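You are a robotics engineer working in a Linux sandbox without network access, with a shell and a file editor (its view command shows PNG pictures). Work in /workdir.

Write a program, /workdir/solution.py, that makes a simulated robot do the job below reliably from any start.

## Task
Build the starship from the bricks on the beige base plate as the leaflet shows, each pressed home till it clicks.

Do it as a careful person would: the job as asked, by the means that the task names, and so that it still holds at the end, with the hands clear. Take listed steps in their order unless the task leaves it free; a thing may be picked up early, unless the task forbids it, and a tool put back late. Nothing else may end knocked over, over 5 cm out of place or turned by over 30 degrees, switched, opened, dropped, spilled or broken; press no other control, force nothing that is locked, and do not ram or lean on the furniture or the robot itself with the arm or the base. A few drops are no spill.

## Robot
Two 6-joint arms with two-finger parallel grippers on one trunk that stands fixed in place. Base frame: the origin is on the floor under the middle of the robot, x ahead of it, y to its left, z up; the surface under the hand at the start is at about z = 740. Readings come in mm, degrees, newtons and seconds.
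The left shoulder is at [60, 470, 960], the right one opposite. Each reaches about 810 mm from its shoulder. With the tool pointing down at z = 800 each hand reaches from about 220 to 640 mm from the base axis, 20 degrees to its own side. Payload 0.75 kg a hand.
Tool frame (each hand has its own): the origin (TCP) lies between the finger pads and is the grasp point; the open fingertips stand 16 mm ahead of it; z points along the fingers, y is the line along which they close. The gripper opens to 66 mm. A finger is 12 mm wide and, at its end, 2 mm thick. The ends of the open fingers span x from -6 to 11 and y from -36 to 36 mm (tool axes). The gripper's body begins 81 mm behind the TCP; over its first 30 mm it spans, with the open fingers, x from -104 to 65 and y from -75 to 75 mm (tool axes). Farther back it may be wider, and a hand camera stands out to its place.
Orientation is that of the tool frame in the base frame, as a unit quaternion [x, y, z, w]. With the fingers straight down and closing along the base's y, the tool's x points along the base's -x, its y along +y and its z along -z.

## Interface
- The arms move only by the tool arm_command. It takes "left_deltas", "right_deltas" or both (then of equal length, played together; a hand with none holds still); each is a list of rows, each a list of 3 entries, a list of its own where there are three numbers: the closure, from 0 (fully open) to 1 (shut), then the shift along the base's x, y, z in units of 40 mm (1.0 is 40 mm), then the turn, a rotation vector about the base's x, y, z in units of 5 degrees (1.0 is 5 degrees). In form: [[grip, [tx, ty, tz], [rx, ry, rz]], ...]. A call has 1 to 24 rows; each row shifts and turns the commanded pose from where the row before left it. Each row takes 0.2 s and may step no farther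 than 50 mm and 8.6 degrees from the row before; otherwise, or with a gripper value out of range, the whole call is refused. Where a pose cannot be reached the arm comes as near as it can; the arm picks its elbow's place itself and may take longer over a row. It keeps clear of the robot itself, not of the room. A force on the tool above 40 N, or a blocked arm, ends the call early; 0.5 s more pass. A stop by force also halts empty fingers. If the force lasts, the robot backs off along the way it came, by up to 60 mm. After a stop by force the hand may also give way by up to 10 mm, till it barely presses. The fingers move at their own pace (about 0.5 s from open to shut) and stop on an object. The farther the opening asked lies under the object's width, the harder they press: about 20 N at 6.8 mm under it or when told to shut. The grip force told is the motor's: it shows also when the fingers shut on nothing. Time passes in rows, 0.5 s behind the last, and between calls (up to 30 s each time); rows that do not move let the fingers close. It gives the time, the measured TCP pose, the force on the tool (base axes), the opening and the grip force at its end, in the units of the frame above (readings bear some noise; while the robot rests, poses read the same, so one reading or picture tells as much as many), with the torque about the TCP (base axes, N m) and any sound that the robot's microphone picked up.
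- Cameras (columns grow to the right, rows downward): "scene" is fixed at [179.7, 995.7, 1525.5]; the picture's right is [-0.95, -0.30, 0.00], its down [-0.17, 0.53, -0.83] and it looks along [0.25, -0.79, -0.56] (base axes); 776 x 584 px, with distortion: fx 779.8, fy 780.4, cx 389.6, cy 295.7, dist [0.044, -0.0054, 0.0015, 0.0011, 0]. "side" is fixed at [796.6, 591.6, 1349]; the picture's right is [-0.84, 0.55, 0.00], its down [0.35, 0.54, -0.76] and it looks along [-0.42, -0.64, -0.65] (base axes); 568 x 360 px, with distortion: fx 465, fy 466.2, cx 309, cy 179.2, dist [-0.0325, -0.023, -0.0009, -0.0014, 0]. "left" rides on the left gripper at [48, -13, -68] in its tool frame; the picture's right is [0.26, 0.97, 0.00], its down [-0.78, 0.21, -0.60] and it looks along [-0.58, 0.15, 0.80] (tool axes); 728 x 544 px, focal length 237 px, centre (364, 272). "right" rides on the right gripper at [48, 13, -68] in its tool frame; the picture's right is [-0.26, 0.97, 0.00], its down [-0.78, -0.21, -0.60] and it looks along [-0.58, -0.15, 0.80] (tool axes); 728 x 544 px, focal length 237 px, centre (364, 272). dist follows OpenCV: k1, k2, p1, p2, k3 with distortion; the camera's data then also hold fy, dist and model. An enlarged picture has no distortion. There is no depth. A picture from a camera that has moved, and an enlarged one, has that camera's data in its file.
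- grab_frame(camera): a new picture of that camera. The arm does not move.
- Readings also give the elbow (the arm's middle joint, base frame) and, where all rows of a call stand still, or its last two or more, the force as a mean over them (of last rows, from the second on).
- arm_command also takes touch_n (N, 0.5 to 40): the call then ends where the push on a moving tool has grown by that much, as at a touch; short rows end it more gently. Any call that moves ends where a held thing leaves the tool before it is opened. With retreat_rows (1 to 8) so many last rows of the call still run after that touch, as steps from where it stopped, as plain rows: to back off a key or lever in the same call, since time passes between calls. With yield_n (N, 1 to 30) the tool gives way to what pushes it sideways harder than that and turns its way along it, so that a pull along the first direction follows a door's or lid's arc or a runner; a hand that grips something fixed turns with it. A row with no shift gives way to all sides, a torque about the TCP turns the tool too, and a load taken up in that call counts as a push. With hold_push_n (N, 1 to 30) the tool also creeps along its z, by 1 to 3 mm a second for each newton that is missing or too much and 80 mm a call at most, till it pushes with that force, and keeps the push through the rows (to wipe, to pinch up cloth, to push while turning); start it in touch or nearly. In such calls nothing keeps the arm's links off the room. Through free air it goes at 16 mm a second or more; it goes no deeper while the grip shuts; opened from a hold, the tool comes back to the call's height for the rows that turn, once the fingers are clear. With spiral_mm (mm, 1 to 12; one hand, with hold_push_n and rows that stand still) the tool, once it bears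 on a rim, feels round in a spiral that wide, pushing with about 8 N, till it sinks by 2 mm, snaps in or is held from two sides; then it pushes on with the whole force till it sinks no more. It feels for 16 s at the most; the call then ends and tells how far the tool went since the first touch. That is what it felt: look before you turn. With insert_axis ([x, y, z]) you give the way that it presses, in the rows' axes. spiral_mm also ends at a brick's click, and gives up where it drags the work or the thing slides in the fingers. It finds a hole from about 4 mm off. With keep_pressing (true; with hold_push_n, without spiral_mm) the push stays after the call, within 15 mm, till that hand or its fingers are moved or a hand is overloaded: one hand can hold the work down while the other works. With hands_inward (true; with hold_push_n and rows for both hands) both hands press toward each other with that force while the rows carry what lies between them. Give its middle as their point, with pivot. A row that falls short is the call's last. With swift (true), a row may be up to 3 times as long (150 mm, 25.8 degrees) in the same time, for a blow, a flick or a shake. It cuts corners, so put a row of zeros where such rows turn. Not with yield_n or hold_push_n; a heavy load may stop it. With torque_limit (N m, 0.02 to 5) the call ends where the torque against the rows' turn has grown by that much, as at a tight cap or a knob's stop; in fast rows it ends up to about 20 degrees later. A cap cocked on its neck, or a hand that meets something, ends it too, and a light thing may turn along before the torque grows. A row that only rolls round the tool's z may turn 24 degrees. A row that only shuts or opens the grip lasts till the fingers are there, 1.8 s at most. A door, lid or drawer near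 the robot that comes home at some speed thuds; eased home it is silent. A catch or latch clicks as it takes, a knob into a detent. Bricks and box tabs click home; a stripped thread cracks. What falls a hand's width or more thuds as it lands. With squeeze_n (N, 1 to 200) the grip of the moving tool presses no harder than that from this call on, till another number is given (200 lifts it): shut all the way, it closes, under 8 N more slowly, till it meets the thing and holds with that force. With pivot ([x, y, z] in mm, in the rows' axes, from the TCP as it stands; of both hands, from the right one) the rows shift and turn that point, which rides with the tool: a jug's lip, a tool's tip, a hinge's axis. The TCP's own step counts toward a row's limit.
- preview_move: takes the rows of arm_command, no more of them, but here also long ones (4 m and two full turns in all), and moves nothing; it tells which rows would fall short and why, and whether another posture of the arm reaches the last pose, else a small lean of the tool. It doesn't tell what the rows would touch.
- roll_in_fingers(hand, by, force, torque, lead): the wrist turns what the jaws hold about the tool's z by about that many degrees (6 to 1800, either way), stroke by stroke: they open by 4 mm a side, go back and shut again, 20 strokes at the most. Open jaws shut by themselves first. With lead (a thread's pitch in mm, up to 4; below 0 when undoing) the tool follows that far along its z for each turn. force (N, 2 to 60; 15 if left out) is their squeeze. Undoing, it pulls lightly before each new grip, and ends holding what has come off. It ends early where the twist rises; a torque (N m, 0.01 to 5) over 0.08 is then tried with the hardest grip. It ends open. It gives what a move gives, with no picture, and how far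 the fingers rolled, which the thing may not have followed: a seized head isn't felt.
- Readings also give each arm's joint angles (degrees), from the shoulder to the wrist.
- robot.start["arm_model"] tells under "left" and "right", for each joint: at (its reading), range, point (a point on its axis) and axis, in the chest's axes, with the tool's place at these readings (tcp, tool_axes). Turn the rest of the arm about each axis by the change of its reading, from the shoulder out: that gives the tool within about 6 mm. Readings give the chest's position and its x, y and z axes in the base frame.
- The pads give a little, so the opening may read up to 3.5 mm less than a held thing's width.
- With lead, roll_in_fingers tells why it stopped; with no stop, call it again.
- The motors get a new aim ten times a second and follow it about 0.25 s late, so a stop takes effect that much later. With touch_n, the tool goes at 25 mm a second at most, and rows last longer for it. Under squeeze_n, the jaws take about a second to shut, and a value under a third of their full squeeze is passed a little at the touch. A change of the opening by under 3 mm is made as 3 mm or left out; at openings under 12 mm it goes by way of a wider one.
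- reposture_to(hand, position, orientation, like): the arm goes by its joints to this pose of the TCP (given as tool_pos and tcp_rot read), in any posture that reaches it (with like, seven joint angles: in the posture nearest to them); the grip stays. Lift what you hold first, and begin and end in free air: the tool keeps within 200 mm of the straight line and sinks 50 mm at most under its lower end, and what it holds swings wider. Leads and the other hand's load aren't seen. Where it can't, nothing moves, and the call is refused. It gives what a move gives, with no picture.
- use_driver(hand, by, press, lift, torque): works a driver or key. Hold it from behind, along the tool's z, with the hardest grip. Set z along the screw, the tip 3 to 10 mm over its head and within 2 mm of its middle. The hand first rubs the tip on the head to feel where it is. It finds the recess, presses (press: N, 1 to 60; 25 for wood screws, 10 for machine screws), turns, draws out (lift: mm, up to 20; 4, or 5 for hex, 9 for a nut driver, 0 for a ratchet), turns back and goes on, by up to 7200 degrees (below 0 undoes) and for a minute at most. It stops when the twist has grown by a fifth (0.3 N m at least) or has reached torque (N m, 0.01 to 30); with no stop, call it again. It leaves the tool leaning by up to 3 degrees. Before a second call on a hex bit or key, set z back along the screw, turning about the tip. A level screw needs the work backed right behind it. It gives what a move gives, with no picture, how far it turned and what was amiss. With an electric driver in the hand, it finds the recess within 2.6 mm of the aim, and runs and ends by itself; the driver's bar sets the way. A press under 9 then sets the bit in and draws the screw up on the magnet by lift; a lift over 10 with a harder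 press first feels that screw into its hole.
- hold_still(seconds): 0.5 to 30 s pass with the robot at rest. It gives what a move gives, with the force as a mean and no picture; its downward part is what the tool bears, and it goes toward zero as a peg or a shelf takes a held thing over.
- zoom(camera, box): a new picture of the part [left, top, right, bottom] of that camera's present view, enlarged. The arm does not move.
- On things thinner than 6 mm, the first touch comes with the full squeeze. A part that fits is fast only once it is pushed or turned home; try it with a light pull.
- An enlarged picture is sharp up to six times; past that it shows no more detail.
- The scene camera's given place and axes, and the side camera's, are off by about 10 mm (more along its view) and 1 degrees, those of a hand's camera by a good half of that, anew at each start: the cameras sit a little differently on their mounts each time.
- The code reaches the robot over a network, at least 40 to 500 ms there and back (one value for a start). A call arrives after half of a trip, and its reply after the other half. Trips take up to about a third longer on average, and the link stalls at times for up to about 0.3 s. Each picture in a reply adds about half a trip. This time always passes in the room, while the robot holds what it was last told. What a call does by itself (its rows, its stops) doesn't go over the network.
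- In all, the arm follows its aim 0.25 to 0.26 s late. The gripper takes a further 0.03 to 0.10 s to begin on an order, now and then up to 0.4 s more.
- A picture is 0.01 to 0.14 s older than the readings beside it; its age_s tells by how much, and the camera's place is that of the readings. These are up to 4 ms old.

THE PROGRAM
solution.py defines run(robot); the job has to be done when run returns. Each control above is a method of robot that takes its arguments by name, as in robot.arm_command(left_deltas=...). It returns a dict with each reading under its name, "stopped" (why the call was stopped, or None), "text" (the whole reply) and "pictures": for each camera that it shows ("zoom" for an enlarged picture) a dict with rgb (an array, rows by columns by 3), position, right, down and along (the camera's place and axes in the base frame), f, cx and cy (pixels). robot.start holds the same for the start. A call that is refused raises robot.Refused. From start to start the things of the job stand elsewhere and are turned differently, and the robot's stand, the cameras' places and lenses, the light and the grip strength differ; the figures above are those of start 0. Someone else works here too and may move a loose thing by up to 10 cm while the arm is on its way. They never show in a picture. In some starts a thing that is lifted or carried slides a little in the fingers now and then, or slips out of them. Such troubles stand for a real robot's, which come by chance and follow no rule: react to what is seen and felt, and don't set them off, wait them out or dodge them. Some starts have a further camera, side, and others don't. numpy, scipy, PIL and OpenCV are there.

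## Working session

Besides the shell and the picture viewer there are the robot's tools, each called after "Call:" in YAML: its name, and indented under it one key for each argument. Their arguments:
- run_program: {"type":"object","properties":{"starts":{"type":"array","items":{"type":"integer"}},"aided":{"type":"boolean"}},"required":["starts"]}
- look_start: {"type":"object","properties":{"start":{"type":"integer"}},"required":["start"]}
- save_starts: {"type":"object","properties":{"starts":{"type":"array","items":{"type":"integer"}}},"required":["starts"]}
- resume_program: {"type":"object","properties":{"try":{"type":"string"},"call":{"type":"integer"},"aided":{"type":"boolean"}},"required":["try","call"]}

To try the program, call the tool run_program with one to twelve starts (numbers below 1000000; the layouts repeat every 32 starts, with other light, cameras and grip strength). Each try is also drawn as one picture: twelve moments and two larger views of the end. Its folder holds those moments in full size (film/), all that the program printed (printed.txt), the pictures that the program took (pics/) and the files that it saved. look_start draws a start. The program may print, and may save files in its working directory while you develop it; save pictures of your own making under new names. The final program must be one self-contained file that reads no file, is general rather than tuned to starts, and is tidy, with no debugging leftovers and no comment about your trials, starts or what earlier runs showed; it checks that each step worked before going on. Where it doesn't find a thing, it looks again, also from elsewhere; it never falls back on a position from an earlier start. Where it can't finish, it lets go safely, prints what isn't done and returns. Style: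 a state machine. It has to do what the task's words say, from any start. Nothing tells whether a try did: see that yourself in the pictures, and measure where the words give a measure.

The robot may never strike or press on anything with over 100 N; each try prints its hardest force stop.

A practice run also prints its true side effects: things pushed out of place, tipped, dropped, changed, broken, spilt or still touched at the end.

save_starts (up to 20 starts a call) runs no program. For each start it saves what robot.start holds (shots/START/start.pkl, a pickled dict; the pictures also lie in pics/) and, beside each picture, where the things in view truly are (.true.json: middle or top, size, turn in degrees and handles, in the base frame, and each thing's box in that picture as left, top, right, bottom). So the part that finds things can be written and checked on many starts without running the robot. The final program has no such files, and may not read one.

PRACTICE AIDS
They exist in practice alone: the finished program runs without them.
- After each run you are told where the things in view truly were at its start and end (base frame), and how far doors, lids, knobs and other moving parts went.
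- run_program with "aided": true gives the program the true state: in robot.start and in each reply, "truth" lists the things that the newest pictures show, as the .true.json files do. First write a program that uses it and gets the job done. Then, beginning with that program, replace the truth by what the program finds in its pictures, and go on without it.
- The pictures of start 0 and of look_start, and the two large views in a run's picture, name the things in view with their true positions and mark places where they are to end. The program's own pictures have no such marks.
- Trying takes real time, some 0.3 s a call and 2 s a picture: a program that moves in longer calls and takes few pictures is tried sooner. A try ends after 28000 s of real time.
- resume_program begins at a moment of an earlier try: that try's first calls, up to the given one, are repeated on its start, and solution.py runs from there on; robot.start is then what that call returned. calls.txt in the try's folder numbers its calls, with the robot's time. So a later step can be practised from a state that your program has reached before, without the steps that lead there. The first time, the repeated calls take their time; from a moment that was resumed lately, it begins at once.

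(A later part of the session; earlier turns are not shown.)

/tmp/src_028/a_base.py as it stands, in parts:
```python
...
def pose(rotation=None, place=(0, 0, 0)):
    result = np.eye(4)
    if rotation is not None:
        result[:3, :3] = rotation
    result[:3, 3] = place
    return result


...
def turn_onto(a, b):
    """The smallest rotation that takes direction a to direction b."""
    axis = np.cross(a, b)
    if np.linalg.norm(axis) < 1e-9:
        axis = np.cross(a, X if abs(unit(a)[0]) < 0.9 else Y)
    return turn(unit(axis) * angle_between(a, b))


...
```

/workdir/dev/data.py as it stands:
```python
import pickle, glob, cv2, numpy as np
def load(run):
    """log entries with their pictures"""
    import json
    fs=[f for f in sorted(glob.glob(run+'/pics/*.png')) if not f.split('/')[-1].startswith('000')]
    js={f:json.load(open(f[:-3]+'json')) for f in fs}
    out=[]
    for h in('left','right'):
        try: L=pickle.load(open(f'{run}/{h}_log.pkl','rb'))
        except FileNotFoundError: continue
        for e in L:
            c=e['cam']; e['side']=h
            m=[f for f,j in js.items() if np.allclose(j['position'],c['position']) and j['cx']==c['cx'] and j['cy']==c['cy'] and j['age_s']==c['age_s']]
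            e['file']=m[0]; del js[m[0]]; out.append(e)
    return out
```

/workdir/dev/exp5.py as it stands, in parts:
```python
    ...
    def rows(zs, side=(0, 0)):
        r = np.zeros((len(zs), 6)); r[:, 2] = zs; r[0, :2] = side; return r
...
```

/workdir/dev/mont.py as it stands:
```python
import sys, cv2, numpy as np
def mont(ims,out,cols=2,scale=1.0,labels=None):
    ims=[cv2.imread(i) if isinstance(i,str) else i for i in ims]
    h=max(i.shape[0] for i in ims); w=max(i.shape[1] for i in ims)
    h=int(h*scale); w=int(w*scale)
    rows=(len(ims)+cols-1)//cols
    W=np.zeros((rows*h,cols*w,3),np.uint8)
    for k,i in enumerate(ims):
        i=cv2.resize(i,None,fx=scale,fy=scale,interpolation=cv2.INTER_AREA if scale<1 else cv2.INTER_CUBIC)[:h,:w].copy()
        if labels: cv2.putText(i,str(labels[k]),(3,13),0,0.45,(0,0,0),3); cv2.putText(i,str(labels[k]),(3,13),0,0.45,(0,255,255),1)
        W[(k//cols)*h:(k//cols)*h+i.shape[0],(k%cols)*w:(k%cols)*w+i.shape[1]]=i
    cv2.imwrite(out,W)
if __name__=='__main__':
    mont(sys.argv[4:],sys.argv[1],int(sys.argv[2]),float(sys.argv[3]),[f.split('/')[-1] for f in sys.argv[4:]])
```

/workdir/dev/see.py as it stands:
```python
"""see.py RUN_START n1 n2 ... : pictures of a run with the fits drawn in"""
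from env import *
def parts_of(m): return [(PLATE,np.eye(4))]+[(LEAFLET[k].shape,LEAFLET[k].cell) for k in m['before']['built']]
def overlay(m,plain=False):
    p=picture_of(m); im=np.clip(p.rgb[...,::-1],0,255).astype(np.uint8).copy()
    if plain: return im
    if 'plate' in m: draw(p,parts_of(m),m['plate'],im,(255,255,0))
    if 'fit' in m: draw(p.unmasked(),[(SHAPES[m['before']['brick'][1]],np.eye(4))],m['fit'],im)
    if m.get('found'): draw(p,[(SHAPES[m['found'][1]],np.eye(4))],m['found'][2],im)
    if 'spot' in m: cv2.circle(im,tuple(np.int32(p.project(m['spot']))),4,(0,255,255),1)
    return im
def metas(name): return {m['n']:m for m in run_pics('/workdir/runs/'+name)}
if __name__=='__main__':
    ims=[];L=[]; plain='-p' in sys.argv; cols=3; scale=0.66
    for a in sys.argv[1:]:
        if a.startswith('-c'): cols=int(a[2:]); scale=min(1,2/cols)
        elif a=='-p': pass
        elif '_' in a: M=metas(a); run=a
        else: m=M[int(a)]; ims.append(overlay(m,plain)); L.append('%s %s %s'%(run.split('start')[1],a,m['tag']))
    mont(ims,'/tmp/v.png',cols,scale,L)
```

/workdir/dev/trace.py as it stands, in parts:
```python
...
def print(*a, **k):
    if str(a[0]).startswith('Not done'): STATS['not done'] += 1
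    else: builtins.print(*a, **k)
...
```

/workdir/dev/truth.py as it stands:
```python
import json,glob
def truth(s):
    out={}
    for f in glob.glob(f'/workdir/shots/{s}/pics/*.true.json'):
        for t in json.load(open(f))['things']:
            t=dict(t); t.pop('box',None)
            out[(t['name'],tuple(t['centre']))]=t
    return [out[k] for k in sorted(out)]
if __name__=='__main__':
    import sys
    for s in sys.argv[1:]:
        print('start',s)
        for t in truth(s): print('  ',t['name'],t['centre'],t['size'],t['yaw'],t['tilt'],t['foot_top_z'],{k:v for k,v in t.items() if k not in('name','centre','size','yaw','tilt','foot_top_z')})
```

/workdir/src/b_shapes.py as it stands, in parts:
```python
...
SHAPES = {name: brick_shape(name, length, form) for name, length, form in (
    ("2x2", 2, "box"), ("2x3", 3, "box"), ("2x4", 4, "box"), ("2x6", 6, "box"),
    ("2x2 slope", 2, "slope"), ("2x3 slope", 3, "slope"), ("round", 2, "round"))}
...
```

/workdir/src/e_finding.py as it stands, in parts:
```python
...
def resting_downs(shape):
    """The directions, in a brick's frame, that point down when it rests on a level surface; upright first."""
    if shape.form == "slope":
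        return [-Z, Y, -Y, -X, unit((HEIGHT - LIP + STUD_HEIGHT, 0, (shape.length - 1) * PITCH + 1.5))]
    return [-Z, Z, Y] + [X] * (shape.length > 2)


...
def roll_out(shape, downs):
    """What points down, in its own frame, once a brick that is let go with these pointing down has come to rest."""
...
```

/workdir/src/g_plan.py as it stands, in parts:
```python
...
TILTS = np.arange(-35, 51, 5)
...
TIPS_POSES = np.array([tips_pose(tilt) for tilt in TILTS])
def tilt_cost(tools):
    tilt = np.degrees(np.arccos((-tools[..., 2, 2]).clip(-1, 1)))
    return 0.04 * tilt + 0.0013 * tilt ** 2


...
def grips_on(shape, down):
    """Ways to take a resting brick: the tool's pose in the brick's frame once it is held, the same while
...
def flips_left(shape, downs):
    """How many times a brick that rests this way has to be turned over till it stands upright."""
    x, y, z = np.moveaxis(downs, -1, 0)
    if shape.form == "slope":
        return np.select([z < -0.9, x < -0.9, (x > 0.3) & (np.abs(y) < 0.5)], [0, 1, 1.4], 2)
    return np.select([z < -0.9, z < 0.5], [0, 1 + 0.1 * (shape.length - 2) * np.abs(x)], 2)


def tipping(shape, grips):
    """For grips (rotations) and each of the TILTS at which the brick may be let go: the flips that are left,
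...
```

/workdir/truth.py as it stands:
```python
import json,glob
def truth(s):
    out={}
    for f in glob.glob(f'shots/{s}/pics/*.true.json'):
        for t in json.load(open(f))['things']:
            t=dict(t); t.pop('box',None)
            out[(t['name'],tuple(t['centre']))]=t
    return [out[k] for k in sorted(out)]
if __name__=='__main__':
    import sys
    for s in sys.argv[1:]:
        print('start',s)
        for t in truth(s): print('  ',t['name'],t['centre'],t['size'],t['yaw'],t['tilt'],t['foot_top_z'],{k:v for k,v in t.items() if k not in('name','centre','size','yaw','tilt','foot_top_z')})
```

```bash
cd /workdir; for s in 41 44 58; do echo == $s; grep -E "ODD|INSPECT|GRASP|hold|setting_down|SET_DOWN|MISSED|LOST|  id " runs/030_start$s/log.txt | awk '/ODD/{f=1} f' | head -44 | cut -c1-190; done; sed -n 1,235p src/e_finding.py
```

```text
== 41
[108] ODD [('red 2x2 slope', array([0.7, 0. , 0.8]), 0)]
[108] INSPECT t=207 red 2x2 slope for None at [ 334. -248.  744.]: right cost 72.8! tilt 25 heading 82 twist 0 opening 24
[110]    id 110 [ 334. -248.  744.] red 2x4 0.79 [-1.5  3.7 -6.6] down [0.7 0.  0.7] 1.5s
[110] ODD [('red 2x4', array([0.7, 0. , 0.7]), 0)]
[110] INSPECT t=214 red 2x4 for None at [ 332. -244.  737.]: right cost 84.5! tilt 6 heading 82 twist 0 opening 24
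[112]    id 112 [ 332. -244.  737.] red 2x2 slope 0.87 [-0.4 -3.9  5.8] down [ 0.6 -0.   0.8] 1.6s
[112] ODD [('red 2x2 slope', array([0.7, 0. , 0.8]), 0)]
[112] INSPECT t=220 red 2x2 slope for None at [ 332. -249.  744.]: right cost 33.8 tilt 14 heading 82 twist 0 opening 24
[114]    id 114 [ 332. -249.  744.] red 2x2 slope 0.89 [ 0.3  0.1 -0.7] down [ 0.6 -0.   0.8] 1.7s
[114] INSPECT t=224 red 2x2 slope for None at [ 332. -249.  744.]: right cost 36.3 tilt -15 heading -97 twist 0 opening 24
[117]    id 117 [ 332. -249.  744.] red 2x2 slope 0.91 [-0.3 -1.2 -1.3] down [ 0.6 -0.   0.8] 1.3s
[117] INSPECT t=234 red 2x2 slope for None at [ 332. -250.  744.]: right cost 34.9 tilt 14 heading 82 twist 0 opening 24
[120]    id 120 [ 332. -250.  744.] red 2x2 slope 0.89 [ 0.3  1.4 -0.6] down [ 0.6 -0.   0.8] 1.3s
[120] GRASP t=243 red 2x2 slope for None at [ 332. -249.  744.]: right cost 37.2 tilt 0 heading 82 twist 0 opening 24 corr [ 0.1  0.4 -0.6]
[134]    hold True 0.74 [ 2.5 -0.   2.4  1.2  3.   0.9] y -0.02 w 15.0 28.8
[134] SET_DOWN t=258 
[134]    setting_down 28.4 [370.   5. 772.] tilt 5 heading 59
[139]    id 139 [366.   4. 753.] red 2x2 slope 0.78 [0.4 0.7 1.5] down [ 0.6 -0.   0.8] 1.2s
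[139] ODD [('red 2x2 slope', array([0.7, 0. , 0.8]), 1)]
[139] INSPECT t=267 red 2x2 slope for None at [367.   6. 753.]: right cost 31.3 tilt 4 heading 60 twist 0 opening 24
[141]    id 141 [367.   6. 753.] red 2x2 slope 0.79 [-0.5 -0.3  0.4] down [ 0.6 -0.   0.8] 1.1s
[141] GRASP t=271 red 2x2 slope for None at [367.   6. 753.]: right cost 31.3 tilt 5 heading 60 twist 0 opening 24 corr [-0.2 -0.2  0.4]
[151]    hold True 0.98 [-0.2 -0.1  0.9  0.5 -1.9  0.3] y -0.05 w 15.0 29.3
[151] SET_DOWN t=282 
[151]    setting_down 31.6 [370.   5. 771.] tilt 5 heading 59
[156]    id 156 [368.   4. 753.] red 2x2 slope 0.77 [ 0.5 -0.6  1. ] down [ 0.6 -0.   0.8] 1.2s
[156] ODD [('red 2x2 slope', array([ 0.7, -0. ,  0.8]), 2)]
[156] INSPECT t=289 red 2x2 slope for None at [369.   4. 753.]: right cost 35.3 tilt 5 heading 60 twist 0 opening 24
[158]    id 158 [369.   4. 753.] red 2x2 slope 0.78 [-0.6  0.4  0.1] down [0.6 0.  0.8] 1.4s
[158] GRASP t=293 red 2x2 slope for None at [369.   5. 753.]: right cost 35.3 tilt 4 heading 60 twist 0 opening 24 corr [-0.1 -0.1  0.1]
[167]    hold True 0.98 [-0.5 -0.  -0.7  0.4 -1.6  0.4] y -0.05 w 15.0 28.2
[167] SET_DOWN t=303 
[167]    setting_down 35.6 [370.   5. 769.] tilt 5 heading 59
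[172]    id 172 [369.   4. 753.] red 2x2 slope 0.79 [-0.2 -0.3  1.3] down [ 0.6 -0.   0.8] 1.2s
[172] ODD [('red 2x2 slope', array([ 0.7, -0. ,  0.8]), 3)]
[172] INSPECT t=311 red 2x2 slope for None at [369.   4. 753.]: right cost 39.3 tilt 4 heading 59 twist 0 opening 24
[174]    id 174 [369.   4. 753.] red 2x2 slope 0.77 [-0.1  0.1  0.4] down [0.6 0.  0.8] 1.2s
[174] GRASP t=314 red 2x2 slope for None at [369.   5. 753.]: right cost 39.3 tilt 5 heading 59 twist 0 opening 24 corr [-0.1 -0.1  0.4]
[186]    hold True 0.98 [ 0.1 -0.  -0.9  0.3 -0.9  0.4] y -0.02 w 15.0 29.1
[186] SET_DOWN t=327 
[186]    setting_down 39.6 [371.   5. 769.] tilt 5 heading 59
[191]    id 191 [369.   6. 753.] red 2x2 slope 0.78 [ 0.1 -0.7  1.2] down [ 0.6 -0.   0.8] 1.2s
[191] ODD [('red 2x2 slope', array([ 0.7, -0. ,  0.8]), 4)]
[191] INSPECT t=335 red 2x2 slope for None at [370.   6. 753.]: right cost 43.4 tilt 5 heading 59 twist 0 opening 24
== 44
[100] ODD [('red 2x2 slope', array([0.7, 0. , 0.8]), 0), ('dark grey 2x4', array([-0.2,  0.4, -0.9]), 0), ('white 2x3 slope', array([ 0.3, -0.4, -0.8]), 0)]
[100] INSPECT t=210 dark grey 2x4 for None at [ 337. -400.  750.]: right cost 11.3 tilt -14 heading 55 twist 0 opening 24
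[102]    id 102 [ 337. -400.  750.] dark grey 2x4 0.80 [-1.6  0.9 -1.7] down [-0.2  0.3 -0.9] 1.1s
[102] GRASP t=215 dark grey 2x4 for None at [ 334. -398.  750.]: right cost 11.1 tilt -12 heading 57 twist 0 opening 24 corr [ 1.2 -0.2 -2. ]
[112]    hold True 0.68 [ 1.2 -0.   0.5  2.1  0.4  0.4] y -0.04 w 14.8 33.3
[112] SET_DOWN t=228 
[112]    setting_down 10.3 [ 401. -186.  770.] tilt -20 heading 14
[117]    id 117 [ 395. -188.  754.] dark grey 2x4 0.72 [-0.2  1.2 -1.6] down [-0.  0. -1.] 1.0s
[117] ODD [('red 2x2 slope', array([0.7, 0. , 0.8]), 0), ('white 2x3 slope', array([ 0.3, -0.4, -0.8]), 0)]
[117] INSPECT t=238 red 2x2 slope for None at [ 377. -421.  744.]: right cost 27.4 tilt 0 heading -34 twist 0 opening 24
[119]    id 119 [ 377. -421.  744.] red 2x2 slope 0.88 [-0.4 -1.1 -1.6] down [ 0.6 -0.   0.8] 1.2s
[119] GRASP t=243 red 2x2 slope for None at [ 376. -422.  744.]: right cost 27.5 tilt 0 heading -33 twist 0 opening 24 corr [ 0.3 -0.5 -1.6]
[129]    hold True 0.93 [ 0.7  0.1  0.8 -0.2  0.7  0.6] y 0.13 w 14.9 32.9
[129] SET_DOWN t=256 
[129]    setting_down 28.7 [ 459. -180.  770.] tilt 0 heading 59
[134]    id 134 [ 452. -190.  753.] red 2x2 slope 0.82 [-1.  -0.5  1.7] down [0.6 0.  0.8] 1.1s
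[134] ODD [('white 2x3 slope', array([ 0.3, -0.4, -0.8]), 0), ('red 2x2 slope', array([0.7, 0. , 0.8]), 1)]
[134] INSPECT t=268 red 2x2 slope for None at [ 452. -190.  753.]: right cost 30.6 tilt 0 heading 58 twist 0 opening 24
[136]    id 136 [ 452. -190.  753.] red 2x2 slope 0.81 [0.  0.1 1. ] down [0.6 0.  0.8] 1.2s
[136] GRASP t=271 red 2x2 slope for None at [ 452. -190.  753.]: right cost 30.6 tilt 0 heading 59 twist 0 opening 24 corr [-0.3 -0.3  1. ]
[145]    hold True 0.96 [ 0.6  0.1  0.3 -0.3  0.6 -0.3] y 0.11 w 14.9 33.5
[145] SET_DOWN t=283 
[145]    setting_down 31.9 [ 458. -186.  769.] tilt 0 heading 29
[150]    id 150 [ 454. -188.  753.] red 2x2 slope 0.88 [0.1 0.3 0.3] down [0.7 0.  0.8] 1.3s
[150] ODD [('white 2x3 slope', array([ 0.3, -0.4, -0.8]), 0), ('red 2x2 slope', array([0.7, 0. , 0.8]), 2)]
[150] INSPECT t=293 red 2x2 slope for None at [ 454. -188.  753.]: right cost 34.6 tilt 0 heading 29 twist 0 opening 24
[152]    id 152 [ 454. -188.  753.] red 2x2 slope 0.87 [0.  0.1 0.2] down [0.6 0.  0.8] 1.3s
[152] GRASP t=297 red 2x2 slope for None at [ 454. -188.  753.]: right cost 34.6 tilt 0 heading 29 twist 0 opening 24 corr [-0.1 -0.   0.2]
[162]    hold True 0.95 [ 0.1  0.1 -0.1 -0.   0.3  0.2] y 0.11 w 14.9 32.8
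[162] SET_DOWN t=309 
[162]    setting_down 35.9 [ 457. -186.  769.] tilt 0 heading 29
[167]    id 167 [ 454. -189.  753.] red 2x2 slope 0.88 [-0.6 -0.1  0.5] down [0.6 0.  0.8] 1.4s
[167] ODD [('white 2x3 slope', array([ 0.3, -0.4, -0.8]), 0), ('red 2x2 slope', array([0.7, 0. , 0.8]), 3)]
[167] INSPECT t=318 red 2x2 slope for None at [ 453. -189.  753.]: right cost 38.6 tilt 0 heading 29 twist 0 opening 24
[169]    id 169 [ 453. -189.  753.] red 2x2 slope 0.87 [0.  0.1 0.2] down [0.6 0.  0.8] 1.3s
[169] GRASP t=322 red 2x2 slope for None at [ 453. -189.  753.]: right cost 38.6 tilt 0 heading 29 twist 0 opening 24 corr [-0.1 -0.   0.2]
[178]    hold True 0.94 [-0.1  0.1 -0.2  0.   0.5  0.4] y 0.12 w 14.9 33.0
[178] SET_DOWN t=334 
[178]    setting_down 39.9 [ 457. -186.  769.] tilt 0 heading 29
[183]    id 183 [ 455. -189.  753.] red 2x2 slope 0.86 [-1.3 -1.2  0.5] down [0.6 0.  0.8] 1.2s
[183] ODD [('white 2x3 slope', array([ 0.3, -0.4, -0.8]), 0), ('red 2x2 slope', array([0.7, 0. , 0.8]), 4)]
[183] INSPECT t=343 red 2x2 slope for None at [ 454. -190.  753.]: right cost 42.6 tilt 0 heading 29 twist 0 opening 24
[185]    id 185 [ 454. -190.  753.] red 2x2 slope 0.86 [ 0.3 -0.1  0.1] down [0.6 0.  0.8] 1.2s
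[185] GRASP t=347 red 2x2 slope for None at [ 455. -190.  753.]: right cost 42.6 tilt 0 heading 29 twist 0 opening 24 corr [-0.1 -0.   0.1]
== 58
[105] ODD [('grey 2x6', array([ 0.2,  0.3, -0.9]), 0), ('white 2x4', array([-0.4, -0.1, -0.9]), 0), ('white 2x2 slope', array([-0.,  1.,  0.]), 0), ('white 2x3 slope', array([-0.6, -0. , -0.
[105] INSPECT t=193 grey 2x6 for None at [ 395. -271.  752.]: right cost 8.3 tilt 8 heading 35 twist 0 opening 24
[109]    id 109 [ 395. -271.  752.] grey 2x6 0.83 [ 0.4 -1.  -0.3] down [ 0.2  0.3 -0.9] 1.1s
[109] GRASP t=203 grey 2x6 for None at [ 395. -272.  752.]: right cost 8.3 tilt 8 heading 35 twist 0 opening 24 corr [ 0.   0.1 -0.1]
[119]    hold True 0.89 [-0.4  0.1 -0.  -0.3 -0.9  0.4] y 0.06 w 14.6 33.3
[119] SET_DOWN t=214 
[119]    setting_down 8.7 [ 445. -151.  769.] tilt -5 heading 14
[124]    id 124 [ 442. -152.  754.] grey 2x6 0.91 [-0.2 -0.2 -0.9] down [ 0.  0. -1.] 1.1s
[124] ODD [('white 2x4', array([-0.4, -0.1, -0.9]), 0), ('white 2x2 slope', array([-0.,  1.,  0.]), 0), ('white 2x3 slope', array([-0.6, -0. , -0.8]), 0)]
[124] INSPECT t=224 white 2x4 for None at [ 544. -278.  751.]: right cost 8.3 tilt 8 heading 81 twist 0 opening 24
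[126]    id 126 [ 544. -278.  751.] white 2x4 0.88 [-0.1  0.  -0.2] down [-0.4 -0.1 -0.9] 1.0s
[126] GRASP t=230 white 2x4 for None at [ 543. -278.  751.]: right cost 8.3 tilt 7 heading 81 twist 0 opening 24 corr [ 0.   0.1 -0.1]
[135]    hold True 0.92 [ 0.3  0.   0.5 -0.4 -0.9 -0. ] y 0.00 w 14.6 33.1
[135] SET_DOWN t=240 
[135]    setting_down 9.6 [ 468. -194.  770.] tilt -14 heading 75
[140]    id 140 [ 465. -199.  754.] white 2x4 0.81 [ 0.5  0.  -1.4] down [ 0.  0. -1.] 1.0s
[140] ODD [('white 2x2 slope', array([-0.,  1.,  0.]), 0), ('white 2x3 slope', array([-0.6, -0. , -0.8]), 0)]
[140] INSPECT t=249 white 2x3 slope for None at [497. 381. 751.]: left cost 9.4 tilt -12 heading 54 twist 0 opening 24
[144]    id 144 [497. 381. 751.] white 2x3 slope 0.70 [ 0.6  0.8 -3.9] down [-0.6 -0.  -0.8] 1.0s
[144] GRASP t=258 white 2x3 slope for None at [497. 381. 751.]: left cost 9.4 tilt -12 heading 53 twist 0 opening 24 corr [-0.1  0.6 -3.9]
[154]    hold True 0.81 [ 1.3 -0.2 -0.1  0.6  4.9 -0.8] y -0.16 w 14.6 33.1
[154] SET_DOWN t=269 
[154]    setting_down 11.0 [553. 135. 773.] tilt 20 heading -30
[159]    id 159 [549. 136. 754.] white 2x3 slope 0.81 [ 1.6 -0.8 -1. ] down [-0.  0. -1.] 1.1s
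[159] ODD [('white 2x2 slope', array([-0.,  1.,  0.]), 0)]
[159] INSPECT t=279 white 2x2 slope for None at [639. 258. 748.]: left cost 54.1 tilt 30 heading -8 twist 45 opening 34
[161]    id 161 [639. 258. 748.] white 2x2 slope 0.83 [-0.   0.5 -2.1] down [-0.  1.  0.] 1.5s
[161] GRASP t=283 white 2x2 slope for None at [637. 259. 748.]: left cost 60.1 tilt 25 heading -9 twist 45 opening 34 corr [ 1.7  0.  -2.1]
[170]    hold True 0.88 [ 0.6  0.7 -0.6 17.1 -0.1 38.3] y -0.10 w 16.8 33.0
[170] SET_DOWN t=293 
[170]    setting_down 34.0 [430. 164. 770.] tilt -20 heading -90
[176]    id 176 [430. 171. 753.] white 2x2 slope 0.89 [-1.6 -4.8 -1.6] down [0.6 0.  0.8] 1.1s
[176] ODD [('white 2x2 slope', array([0.7, 0. , 0.8]), 1)]
[176] INSPECT t=305 white 2x2 slope for None at [428. 166. 753.]: left cost 30.6 tilt 0 heading -23 twist 0 opening 24
[178]    id 178 [428. 166. 753.] white 2x2 slope 0.88 [ 0.9  0.2 -0.9] down [0.6 0.  0.8] 1.2s
[178] GRASP t=310 white 2x2 slope for None at [429. 167. 753.]: left cost 30.6 tilt 0 heading -23 twist 0 opening 24 corr [ 0.3 -0.  -0.9]
[188]    hold True 0.97 [-0.1 -0.1 -0.   0.4  1.   0.3] y -0.07 w 14.9 32.9
[188] SET_DOWN t=322 
[188]    setting_down 31.8 [432. 169. 769.] tilt 0 heading -59
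[193]    id 193 [429. 172. 753.] white 2x2 slope 0.89 [-0.   0.2 -1.1] down [ 0.6 -0.   0.8] 1.2s
[193] ODD [('white 2x2 slope', array([ 0.7, -0. ,  0.8]), 2)]
[193] INSPECT t=331 white 2x2 slope for None at [429. 172. 753.]: left cost 34.6 tilt 0 heading -60 twist 0 opening 24
[195]    id 195 [429. 172. 753.] white 2x2 slope 0.89 [ 0.6 -0.3 -0.9] down [ 0.6 -0.   0.8] 1.2s
[195] GRASP t=334 white 2x2 slope for None at [429. 172. 753.]: left cost 34.6 tilt 0 heading -60 twist 0 opening 24 corr [ 0.2 -0.2 -0.9]

# ---------------------------------------------------------------------------
# Finding the plate and the bricks
# ---------------------------------------------------------------------------

TABLE_Z, BOARD_Z = 740.0, 749.0
PLATE_Z = BOARD_Z + PLATE_THICKNESS
PLATE_CORNERS = box_corners((-62, -62, 0), (62, 62, 10))


def levelled(plate):
    return pose(turn(Z * heading_of(plate[:3, 0])), (*plate[:2, 3], PLATE_Z))


def from_above(picture, low, high, height, scale):
    """A map of the part of a level plane between two corners; columns run along x and rows along y."""
    size = tuple(int(n) for n in np.subtract(high, low) * scale)
    eye = np.r_[low, height - 1000.0]
    flat = Picture(np.zeros((size[1], size[0], 3), np.float32), 1000.0 * scale, (0, 0), pose(None, eye))
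    grid = flat.on_level(np.dstack(np.meshgrid(np.arange(size[0]), np.arange(size[1]))), height)
    pixels = np.float32(picture.project(grid))
    flat.rgb = cv2.remap(np.float32(picture.rgb), pixels, None, cv2.INTER_LINEAR, borderMode=cv2.BORDER_REPLICATE)
    flat.free = cv2.remap(picture.free, pixels, None, cv2.INTER_NEAREST)
    return flat


def disc(diameter):
    return cv2.getStructuringElement(cv2.MORPH_ELLIPSE, (int(diameter) | 1,) * 2)


def is_green(rgb):
    return (rgb[..., 1] > 1.12 * rgb[..., 0] + 3) & (rgb[..., 1] > rgb[..., 2])


def spot_plate(picture):
    """The plate's rough pose, as the large bright patch on the green board; None if there is none."""
    flat = from_above(picture, (200, -500), (800, 500), PLATE_Z, 1.0)
    smooth = cv2.GaussianBlur(flat.rgb, (0, 0), 1.5)
    red, green, blue = cv2.split(smooth)
    board = cv2.morphologyEx(flat.free & is_green(smooth), cv2.MORPH_OPEN, disc(9))
    if not board.any():
        return None
    within = cv2.fillConvexPoly(np.zeros_like(board), cv2.convexHull(cv2.findNonZero(board)), 1)
    patch = within & flat.free & np.uint8((red > 0.9 * green) & (red > 1.1 * blue) & (red > 90))
    patch = cv2.morphologyEx(cv2.morphologyEx(patch, cv2.MORPH_CLOSE, disc(5)), cv2.MORPH_OPEN, disc(35))
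    outlines = cv2.findContours(patch, cv2.RETR_EXTERNAL, cv2.CHAIN_APPROX_NONE)[0]
    for outline in sorted(outlines, key=lambda o: abs(cv2.contourArea(o) - 4 * PLATE_HALF ** 2))[:1]:
        middle, sides, angle = cv2.minAreaRect(outline)
        if 80 < min(sides) and max(sides) < 150:
            return pose(turn(Z * angle), flat.on_level(middle, PLATE_Z))
    return None


def swung(view, where, shift):
    """The pose swung about the eye, so that it moves by so many pixels in the view."""
    rotation = turn_onto(view.ray(view.centre), view.ray(view.centre + shift))
    return pose(rotation, view.eye - rotation @ view.eye) @ where


def track_plate(picture, parts, guess, swing=7.5):
    """Finds the plate by the grid of its studs, after it has slid by less than half a stud."""
    scale = 2.5
    view = picture.overhead(guess, 68, scale)
    maps = EdgeMaps(view, 1, int(PITCH / 2 * scale) + 1, toll=0.15)
    points, tangents, weights, detail, owner = visible_edges(view.unmasked(), parts, guess)
    points, tangents, weights = (column[detail & (owner == 0)] for column in (points, tangents, weights))
    grids = []
    for yaw in np.arange(-swing, swing + 0.1, 1.5):
        turned = guess @ pose(turn(Z * yaw))
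        score, shift = maps.best_shift(apply(turned, points), tangents @ turned[:3, :3].T, weights)
        grids.append((score, guess @ pose(turn(Z * yaw), (shift[0] / scale, -shift[1] / scale, 0))))
    grids.sort(key=lambda grid: -grid[0])
    best = Fit(guess)
    for _, where in grids[:3]:
        fit = fit_pose(picture, parts, where, [2] * 3 + [1.5] * 3, [1.0, 0.8, 0.8, 0.6, 0.4])
        best = max(best, fit, key=lambda fit: fit.share)
        if best.share > 0.75:
            break
    return best


def count_studs(picture, parts, fit, guess, doubt=0.03):
    """Moves a fit by whole studs to where the plate's edges, and the guess, agree best with it."""
    fits = {(0, 0): fit}

    def worth(move):
        if move not in fits:
            fits[move] = rate_pose(picture, parts, fit.pose @ pose(None, (PITCH * move[0], PITCH * move[1], 0)))
        return fits[move].score - doubt * np.square(difference(fits[move].pose, guess)[:2]).sum()

    move = (0, 0)
    for _ in range(5):
        move = max([(move[0] + a, move[1] + b) for a, b in ((0, 0), (1, 0), (-1, 0), (0, 1), (0, -1))], key=worth)
    return fit_pose(picture, parts, fits[move].pose, [2] * 3 + [1.5] * 3, [0.6, 0.4])


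def search_plate(picture, parts, guess, reach):
    """Finds the plate by its outline, within so many mm and about a third as many degrees of a guess."""
    scale = min(1.6, 70 / reach)
    view = picture.aimed(guess[:3, 3], 85 + reach, scale)
    maps, found = EdgeMaps(view, 3, int(reach * scale)), []
    for yaw, lift in itertools.product(np.arange(-int(reach / 8), int(reach / 8) + 1) * 2.5, (-0.3, 0, 0.3)):
        where = nudged(guess, np.r_[lift * reach * unit(view.eye - guess[:3, 3]), 0, 0, yaw])
        points, tangents, weights, _, _ = visible_edges(view.unmasked(), parts, where, details=False)
        score, shift = maps.best_shift(apply(where, points), tangents @ where[:3, :3].T, weights)
        found.append((score, swung(view, where, shift)))
    best, loose = Fit(guess), [20] * 3 + [4] * 3
    for _, where in sorted(found, key=lambda entry: -entry[0])[:3]:
        where = fit_pose(picture, parts, where, loose, [4, 2.5, 1.5], details=False).pose
        fit = fit_pose(picture, parts, where, loose, [2.5, 1.5, 1.0, 0.6, 0.4])
        if fit.share < 0.7:
            fit = max(fit, track_plate(picture, parts, where, 3.0), key=lambda f: f.score)
        best = max(best, count_studs(picture, parts, fit, where), key=lambda f: f.score)
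        if best.share > 0.6 and best.outline > 0.7:
            break
    return best


def resting_downs(shape):
    """The directions, in a brick's frame, that point down when it rests on a level surface; upright first."""
    if shape.form == "slope":
        return [-Z, Y, -Y, -X, unit((HEIGHT - LIP + STUD_HEIGHT, 0, (shape.length - 1) * PITCH + 1.5))]
    return [-Z, Z, Y] + [X] * (shape.length > 2)


def nearest_down(shape, down):
    """The way of resting that is nearest to a direction in the brick's frame."""
    downs = [d * sign for d in resting_downs(shape) for sign in ([1] if shape.form == "slope" else [1, -1])]
    if shape.form == "round":
        downs.append(unit(down * (1, 1, 0)))
    elif shape.symmetry == 4:
        downs += [X, -X]
    return max(downs, key=lambda d: d @ down)


def roll_out(shape, downs):
    """What points down, in its own frame, once a brick that is let go with these pointing down has come to rest."""
    spokes = shape.extremes - shape.mass_centre
    for _ in range(45):
        lowest = spokes[(downs @ spokes.T).argmax(-1)]
        downs = unit(downs - 0.05 * unit(lowest - downs * dot(lowest, downs)[..., None]))
    return downs


def rotations_of(shape, downs, leans=(np.eye(3),), step=10):
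    for down, lean in itertools.product(downs, leans):
        full = 360 // shape.symmetry if abs(down[2]) > 0.999 else 360
        for yaw in range(0, full, step):
            yield lean @ turn(Z * yaw) @ turn_onto(down, -Z)


class Matcher:
    """Tries shapes in many attitudes on the part of a picture around a spot."""
    LEANS = [turn(turn(Z * direction) @ X * angle) for angle, step in ((17, 45), (33, 30)) for direction in range(0, 360, step)]

    def __init__(self, picture, spot, reach, others):
        """others: the bricks, as (shape, pose), that are known already."""
        scale = min(2.2, picture.scale_at(spot), 36 / reach)
        self.others = [(s, where, 0.0) for s, where in others if np.linalg.norm(where[:3, 3] - spot) < 50 + reach]
        beside = [apply(where, s.corners) for s, where, _ in self.others
                  if np.linalg.norm(where[:2, 3] - spot[:2]) > s.high[0] + 2]
        self.spot, self.view = spot, picture.aimed(spot, 30 + reach, scale).without(beside, 0.0)
        self.maps = EdgeMaps(self.view, 2, int(reach * scale))
        self.fine = picture.aimed(spot, 32 + reach, min(7.0, picture.scale_at(spot)))
        self.waiting, self.fits = {}, {}

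    def offer(self, shape, rotations):
        for rotation in rotations:
            where = pose(rotation, self.spot)
            points, tangents, weights, _ = shape.edges(apply(inverse(where), self.view.eye))
            score, shift = self.maps.best_shift(apply(where, points), tangents @ rotation.T, weights)
            self.waiting.setdefault(shape, []).append((score, swung(self.view, where, shift)))

    def refine(self, shape, where, reaches=(1.8, 1.2, 0.8, 0.5, 0.4)):
        fit = fit_pose(self.fine, [(shape, np.eye(4))], where, [6] * 3 + [8] * 3, reaches, self.others)
        if any(other.contains(apply(inverse(at), fit.pose[:3, 3]), 1.0) or shape.contains(apply(inverse(fit.pose), at[:3, 3]), 1.0)
               for other, at, _ in self.others):
            fit = Fit(where)
        self.fits[shape] = max(self.fits.get(shape, fit), fit, key=lambda f: f.score)

    def take_offers(self, shape, count):
        offers = sorted(self.waiting[shape], key=lambda offer: -offer[0])
        self.waiting[shape] = offers[count:]
        for _, where in offers[:count]:
            self.refine(shape, where)

    def leader(self):
        return max(self.fits, key=lambda shape: self.fits[shape].score)

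    def extend(self, short):
        """A fit may cover only a part of a longer brick, so the longer ones are tried from its ends."""
        where = self.fits[short].pose
        for shape, yaw in itertools.product(SHAPES.values(), range(0, 360, 90 if short.length == 2 else 180)):
            if shape.length > short.length:
                self.refine(shape, where @ pose(turn(Z * yaw)) @ pose(None, X * (shape.length - short.length) * PITCH / 2))

    def search(self, leaning):
        """Tries all bricks lying flat; if need be then the given ones leaning, first upright and then any way up."""
        for shapes, downs, leans, keep in ((SHAPES.values(), slice(None), [np.eye(3)], 4),
                                           (leaning, slice(1), self.LEANS, 8), (leaning, slice(1, None), self.LEANS, 12)):
            for shape in shapes:
                self.offer(shape, rotations_of(shape, resting_downs(shape)[downs], leans, 10 if keep < 12 else 15))
                self.take_offers(shape, keep)
            shape = self.leader()
            self.take_offers(shape, 4 if self.fits[shape].sure else 16)
            self.refine(shape, self.fits[shape].pose, (1.2, 0.8, 0.8, 0.5, 0.4))
            if self.fits[shape].share > 0.5:
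                self.extend(shape)
            shape = self.leader()
            fit = self.fits[shape]
            if fit.sure or fit.share < 0.3 or not leaning:
                break
        return shape, fit


def calibrate_joints(arms, views, plate):
    """Sets the arms' joint offsets so that all views (arm, joints, plate as seen) agree on one level plate.

    Returns the plate's pose and each view's misfit in mm.
    """
    def plate_of(values):
        return pose(turn(Z * values[-1]), (*values[-3:-1], PLATE_Z))

    def misfits(values):
        rows = []
        for arm, joints, seen in views:
            offsets = values[6 * arms.index(arm):][:6]
            rows.append(difference(arm.chain.tool(joints + offsets) @ arm.mount @ seen, plate_of(values)))
        return np.array(rows) * [1, 1, 1, 3, 3, 3]

    start = np.r_[np.ravel([arm.offsets for arm in arms]), plate[:2, 3], heading_of(plate[:3, 0])]
    values = least_squares(lambda v: np.r_[misfits(v).ravel(), v[:-3] / 2.5], start, loss="soft_l1", f_scale=2.0).x
    for k, arm in enumerate(arms):
        arm.offsets = values[6 * k:6 * k + 6]
    return plate_of(values), np.linalg.norm(misfits(values), axis=1)
```

```bash
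cd /workdir/dev; cat > flip1.py <<'E'
from env import *
for name in ('2x2 slope','2x3 slope'):
    s=SHAPES[name]; print(name, s.mass_centre)
    th=np.arange(0,360,5); d=np.c_[np.sin(np.radians(th)),0*th,-np.cos(np.radians(th))]
    r=roll_out(s,d); print([(int(a),int(round(np.degrees(np.arctan2(x[0],-x[2]))%360))) for a,x in zip(th,r)])
    for down in resting_downs(s)[1:]:
        held,askew,op,extra=grips_on(s,tuple(np.round(down,6)))
        rot,idx=np.unique(held[:,:3,:3].round(3),axis=0,return_index=True)
        fl,c=tipping(s,held[idx,:3,:3]); c=c+tilt_cost(TIPS_POSES)
        R=turn_onto(down,-Z); rows=[]
        for k,i in enumerate(idx):
            T=pose(R)@held[i]; t=np.degrees(np.arctan2(-T[2,0],-T[2,2])); j=c[k].argmin()
            rows.append((round(c[k,j]+tilt_cost(T)+extra[i],1),int(round(t)),int(TILTS[j]),float(fl[k,j])))
        print('  down',down.round(2),flips_left(s,down),sorted(rows)[:14])
E
python3 flip1.py | sed 's/np.float64//g'; grep -E "ODD|GRASP|hold|setting_down|  id " ../runs/030_start45/log.txt ../runs/030_start53/log.txt -h | awk '/ODD/{f=1} f' | grep -A4 "GRASP.*slope for None" | cut -c1-170
```

```text
2x2 slope [-1.   0.   0.5]
[(0, 0), (5, 1), (10, 359), (15, 360), (20, 1), (25, 359), (30, 358), (35, 1), (40, 2), (45, 0), (50, 359), (55, 5), (60, 74), (65, 110), (70, 126), (75, 139), (80, 141), (85, 140), (90, 140), (95, 141), (100, 138), (105, 142), (110, 140), (115, 139), (120, 140), (125, 142), (130, 140), (135, 140), (140, 141), (145, 142), (150, 140), (155, 140), (160, 139), (165, 141), (170, 142), (175, 140), (180, 141), (185, 140), (190, 141), (195, 139), (200, 141), (205, 138), (210, 142), (215, 154), (220, 173), (225, 223), (230, 226), (235, 226), (240, 257), (245, 271), (250, 270), (255, 271), (260, 270), (265, 270), (270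, 269), (275, 269), (280, 269), (285, 269), (290, 271), (295, 269), (300, 270), (305, 280), (310, 335), (315, 0), (320, 358), (325, 358), (330, 359), (335, 359), (340, 358), (345, 0), (350, 2), (355, 359)]
  down [0. 1. 0.] 2.0 [((23.3), -30, 25, 1.0), ((23.3), -25, 30, 1.0), ((23.3), 25, -30, 1.0), ((23.3), 30, -25, 1.0), ((23.4), -35, 20, 1.0), ((23.4), -20, 35, 1.0), ((23.4), 20, -35, 1.0), ((23.4), 35, -20, 1.0), ((23.7), -15, 40, 1.0), ((23.7), 40, -15, 1.0), ((24.0), 45, -20, 1.0), ((24.1), -10, 45, 1.0), ((24.3), 50, -35, 1.0), ((24.6), -5, 50, 1.0)]
  down [-0. -1. -0.] 2.0 [((23.3), -30, 25, 1.0), ((23.3), -25, 30, 1.0), ((23.3), 25, -30, 1.0), ((23.3), 30, -25, 1.0), ((23.4), -35, 20, 1.0), ((23.4), -20, 35, 1.0), ((23.4), 20, -35, 1.0), ((23.4), 35, -20, 1.0), ((23.7), -15, 40, 1.0), ((23.7), 40, -15, 1.0), ((24.0), 45, -20, 1.0), ((24.1), -10, 45, 1.0), ((24.3), 50, -35, 1.0), ((24.6), -5, 50, 1.0)]
  down [-1. -0. -0.] 1.0 [((7.1), -25, 25, 0.0), ((7.1), 25, -25, 0.0), ((7.2), -30, 25, 0.0), ((7.2), -20, 30, 0.0), ((7.2), 20, -30, 0.0), ((7.2), 30, -25, 0.0), ((7.3), -35, 20, 0.0), ((7.3), 35, -20, 0.0), ((7.4), -15, 35, 0.0), ((7.4), 15, -35, 0.0), ((7.5), 40, -30, 0.0), ((7.7), -10, 40, 0.0), ((7.7), 45, -25, 0.0), ((8.1), 50, -20, 0.0)]
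  down [0.65 0.   0.76] 1.4 [((20.6), 0, 0, 1.4), ((20.6), 0, 0, 1.4), ((20.9), -5, 0, 1.4), ((20.9), 5, 0, 1.4), ((21.1), -5, -5, 1.4), ((21.1), 5, 5, 1.4), ((21.4), -10, -5, 1.4), ((21.4), 10, 5, 1.4), ((21.7), -10, -10, 1.4), ((21.7), 10, 10, 1.4), ((22.1), -35, 50, 0.0), ((22.1), -15, -10, 1.4), ((22.1), 15, 10, 1.4), ((22.1), 50, -35, 0.0)]
2x3 slope [-2.   0.   0.5]
[(0, 1), (5, 2), (10, 2), (15, 358), (20, 358), (25, 359), (30, 360), (35, 1), (40, 2), (45, 360), (50, 358), (55, 358), (60, 0), (65, 358), (70, 101), (75, 143), (80, 155), (85, 157), (90, 157), (95, 153), (100, 154), (105, 157), (110, 154), (115, 156), (120, 157), (125, 158), (130, 154), (135, 154), (140, 154), (145, 155), (150, 155), (155, 155), (160, 156), (165, 156), (170, 156), (175, 157), (180, 153), (185, 154), (190, 153), (195, 153), (200, 153), (205, 153), (210, 154), (215, 155), (220, 157), (225, 157), (230, 157), (235, 157), (240, 170), (245, 218), (250, 271), (255, 271), (260, 269), (265, 270), (270, 269), (275, 269), (280, 269), (285, 271), (290, 270), (295, 271), (300, 335), (305, 360), (310, 359), (315, 1), (320, 1), (325, 359), (330, 1), (335, 358), (340, 359), (345, 360), (350, 0), (355, 1)]
  down [0. 1. 0.] 2.0 [((23.6), -35, 35, 1.0), ((23.6), 35, -35, 1.0), ((23.7), -30, 40, 1.0), ((23.7), 40, -30, 1.0), ((23.8), 30, -35, 1.0), ((23.9), -25, 45, 1.0), ((23.9), 45, -25, 1.0), ((24.2), -20, 50, 1.0), ((24.2), 50, -20, 1.0), ((24.6), -15, 50, 1.0), ((25.8), 25, -35, 1.0), ((26.8), -10, 50, 1.0), ((29.2), 20, -35, 1.0), ((30.0), 0, 0, 2.0)]
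  down [-0. -1. -0.] 2.0 [((23.6), -35, 35, 1.0), ((23.6), 35, -35, 1.0), ((23.7), -30, 40, 1.0), ((23.7), 40, -30, 1.0), ((23.8), 30, -35, 1.0), ((23.9), -25, 45, 1.0), ((23.9), 45, -25, 1.0), ((24.2), -20, 50, 1.0), ((24.2), 50, -20, 1.0), ((24.6), -15, 50, 1.0), ((25.8), 25, -35, 1.0), ((26.8), -10, 50, 1.0), ((29.2), 20, -35, 1.0), ((30.0), 0, 0, 2.0)]
  down [-1. -0. -0.] 1.0 [((7.2), -20, 20, 0.0), ((7.2), 20, -20, 0.0), ((7.3), -30, 25, 0.0), ((7.3), -25, 15, 0.0), ((7.3), -15, 25, 0.0), ((7.3), 15, -25, 0.0), ((7.3), 25, -15, 0.0), ((7.3), 30, -25, 0.0), ((7.4), -35, 30, 0.0), ((7.4), 35, -30, 0.0), ((7.5), -10, 30, 0.0), ((7.5), 10, -30, 0.0), ((7.5), 40, -25, 0.0), ((7.7), 45, -20, 0.0)]
  down [0.42 0.   0.91] 1.4 [((20.6), 0, 0, 1.4), ((20.6), 0, 0, 1.4), ((21.0), -5, 0, 1.4), ((21.0), 5, 0, 1.4), ((21.1), -5, -5, 1.4), ((21.1), 5, 5, 1.4), ((21.5), -10, -5, 1.4), ((21.5), 10, 5, 1.4), ((21.6), -10, -5, 1.4), ((21.6), 10, 5, 1.4), ((22.2), -15, -10, 1.4), ((22.2), 15, 10, 1.4), ((22.3), -15, -10, 1.4), ((22.3), 15, 10, 1.4)]
[108] GRASP t=220 white 2x3 slope for None at [588. 295. 750.]: left cost 8.9 tilt -16 heading 74 twist 0 opening 24 corr [-0.1 -0.2  1.4]
[118]    hold True 0.86 [ 0.5  0.1  0.4 -0.2  0.3 -0.7] y 0.08 w 14.6 33.3
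[118]    setting_down 8.8 [382.  15. 772.] tilt 5 heading -59
[124]    id 124 [383.  15. 754.] white 2x3 slope 0.81 [-0.2 -0.   1.5] down [ 0. -0. -1.] 1.0s
[124] ODD [('grey 2x6', array([0., 0., 1.]), 0), ('dark grey 2x4', array([-0.,  0.,  1.]), 0), ('red 2x2 slope', array([-0., -1.,  0.]), 0)]
--
[220] GRASP t=428 red 2x2 slope for None at [618. 133. 748.]: left cost 91.5! tilt 39 heading -69 twist 14 opening 23 corr [-0.4  0.7  0.6]
[234]    hold True 0.94 [ 2.   1.   1.1  8.9 -2.   8. ] y 0.12 w 10.8 33.1
[234]    setting_down 27.2 [375.  99. 767.] tilt -25 heading -120
[239]    id 239 [381. 111. 757.] red 2x2 slope 0.82 [-2.1 -0.3 -3.8] down [-1.  0. -0.] 0.8s
[239] ODD [('red 2x2 slope', array([-1.,  0., -0.]), 1)]
--
[241] GRASP t=463 red 2x2 slope for None at [379. 111. 757.]: left cost 18.4 tilt -14 heading -32 twist 0 opening 24 corr [-0.1  0.   0.6]
[251]    hold True 0.96 [ 0.4 -0.   0.6  0.5  0.9 -0.4] y -0.00 w 14.8 33.0
[251]    setting_down 20.1 [478.  47. 770.] tilt 40 heading -90
[256]    id 256 [478.  41. 754.] red 2x2 slope 0.88 [0.1 4.  0. ] down [-0. -0. -1.] 1.1s
[260]    id 260 [339. -34. 754.] dark grey 2x4 0.84 [ 0.5  0.  -1.2] down [ 0.  0. -1.] 0.9s
--
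[149] GRASP t=295 blue 2x2 slope for None at [328. 301. 748.]: left cost 44.5 tilt -29 heading 103 twist 0 opening 20 corr [-0.2 -0.1 -2.6]
[159]    hold True 0.94 [-1.9  0.5 -1.7 -2.4 -6.5 -0.7] y -0.32 w 10.7 23.7
[159]    setting_down 26.6 [400.  44. 768.] tilt 20 heading -30
[165]    id 165 [407.  41. 757.] blue 2x2 slope 0.79 [-9.5  4.4 -0.1] down [-1. -0.  0.] 1.3s
[165] ODD [('blue 2x2 slope', array([-1.,  0., -0.]), 1)]
--
[167] GRASP t=327 blue 2x2 slope for None at [399.  46. 757.]: left cost 18.8 tilt -30 heading 60 twist 0 opening 24 corr [-0.  0. -0.]
[176]    hold True 0.99 [ 0.6 -0.1 -1.1 -0.5  0.2 -0.7] y -0.14 w 15.1 23.8
[176]    setting_down 16.7 [486.   7. 769.] tilt 29 heading -30
[181]    id 181 [491.   5. 754.] blue 2x2 slope 0.87 [-1.8  1.2 -0.4] down [ 0.  0. -1.] 1.4s
[183]    id 183 [303. 176. 745.] dark grey 2x4 0.84 [ 1.1 -1.3 -1.1] down [ 0. -0. -1.] 1.0s
```

```bash
cd /workdir; grep -nE "^\[(25[0-9]|26[0-2])\]" runs/030_start47/log.txt | grep -v "out of reach" | cut -c1-170; cd dev; python3 see.py -p -c2 030_start47 256 259; cat col5.py | head -50; cat lab.py
```

```text
140:[250] IDENTIFY t=520 
142:[251]      travel miss [  43.3  -30.8 -105.3  -54.3   -8.4   51.1] joints [ 72.   9. 117. -79.  15. 174.]
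143:[252]    id 252 [307.   0. 746.] white 2x4 0.94 [-3.3 -2.  -1. ] down [0. 0. 1.] 0.9s
144:[252] ODD [('white 2x4', array([0., 0., 1.]), 0)]
145:[252] INSPECT t=522 white 2x4 for None at [303.  -2. 747.]: right cost 30.9 tilt -35 heading 178 twist 0 opening 40
147:[255]      travel miss [ 34.5  40.9 -55.3 -32.4   3.9  79.7] joints [ 74.  38.  78. -25.  76.  -6.]
148:[256]    id 256 [303.  -2. 747.] dark grey 2x4 0.94 [ 2.7  2.  -1.3] down [0. 0. 1.] 1.0s
149:[256] ODD [('dark grey 2x4', array([0., 0., 1.]), 0)]
150:[256] INSPECT t=532 dark grey 2x4 for None at [305.  -0. 746.]: right cost 30.9 tilt -35 heading 178 twist 0 opening 40
151:[258]      travel miss [ 33.5  45.6 -49.6 -31.4   4.   79.2] joints [ 74.  39.  78. -25.  76.  -7.]
152:[259]    id 259 [305.  -0. 746.] dark grey 2x4 0.93 [ 0.6  0.5 -1.2] down [0. 0. 1.] 1.0s
153:[259] GRASP t=540 dark grey 2x4 for None at [305.  -0. 746.]: right cost 32.0 tilt -35 heading 178 twist 0 opening 40 corr [ 0.6  0.5 -1.2]
from env import *
rows=pickle.load(open('/tmp/col.pkl','rb'))
def faces(p,shape,where):
    body,scale=[apply(where,shape.corners)],p.scale_at(where[:3,3])
    inner=p.covered(body,-0.7*scale)&(p.free>0)
    rays=p.ray(np.argwhere(inner)[:,::-1])@where[:3,:3]; eye=apply(inverse(where),p.eye)
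    n,d=shape.planes[:,:3],shape.planes[:,3]
    t=-(n@eye+d)/np.minimum(rays@n.T,-1e-9); t[rays@n.T>=0]=-1e9
    up=(n@where[2,:3])[t.argmax(1)]
    around=p.rgb[p.covered(body,22*scale)&~p.covered(body,6*scale)&(p.free>0)]
    board=is_green(around); paper=1.85*np.median(around[board,1]) if board.mean()>0.4 else np.percentile(around[~board,1],60)
    return p.rgb[inner],up,paper,board.mean()>0.4
F=[]
for r in rows:
    p=Picture(np.float32(r['rgb']),r['focal'],r['centre'],r['camera'],r['free'])
    px,up,paper,b=faces(p,SHAPES[r['name']],r['pose']); g=px[:,1]/paper
    top,side=g[up>0.6],g[up<=0.6]
    F.append((r['col'],r['name'],r['run'],r['n'],r['tag'],b,*np.percentile(top,(10,50)),np.median(side) if len(side)>30 else np.nan,np.percentile(g,(10,30,50)).mean()))
for col in ('white','grey','dark grey','black'):
    A=np.array([f[6:] for f in F if f[0]==col]); print(col,len(A))
    for k,nm in enumerate(('top10','top50','side','old')): print('   ',nm,np.nanpercentile(A[:,k],(0,2,10,50,90,98,100)))
print([ (f[2:6],np.round(f[6:],2).tolist()) for f in sorted((f for f in F if f[0]=='white'),key=lambda f:f[6])[:5]])
print([ (f[2:6],np.round(f[6:],2).tolist()) for f in sorted((f for f in F if f[0]=='dark grey'),key=lambda f:-f[6])[:5]])
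"""labelled identification pictures from runs"""
from env import *
def kind_of(n):
    if 'base' in n: return None
    colour = next((c for c in ('dark grey', 'grey', 'white', 'red', 'black', 'blue') if c in n),None)
    if colour is None: return None
    shape = 'round' if 'round' in n else next(s for s, w in (('2x2', 'by-two'), ('2x3', 'by-three'), ('2x4', 'by-four'), ('2x6', 'by-six')) if w in n) + ' slope' * ('slope' in n)
    return colour,shape
def bricks_of(s): return [(kind_of(t['name']),np.array(t['centre']),t) for t in truth(s%32) if kind_of(t['name'])]
def sightings(pattern):
    for folder in sorted(glob.glob('/workdir/runs/'+pattern)):
        if not os.path.exists(folder+'/pics.pkl'): continue
        s=int(folder.split('start')[1]); T=bricks_of(s)
        for m in run_pics(folder):
            if 'spot' in m and 'file' in m:
                m['run']=os.path.basename(folder); P=m['found'][2][:3,3] if m.get('found') else m['spot']
                k,c,t=min(T,key=lambda e:np.linalg.norm(e[1][:2]-P[:2])); d=np.linalg.norm(c[:2]-P[:2])
                m['true']=(k,c,t) if d<(13 if m.get('found') else 24) else None
                yield m
if __name__=='__main__':
    for pat in sys.argv[1:]:
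        C=Counter((m['tag'],bool(m.get('found')),bool(m['true'])) for m in sightings(pat)); print(pat,dict(C))
```

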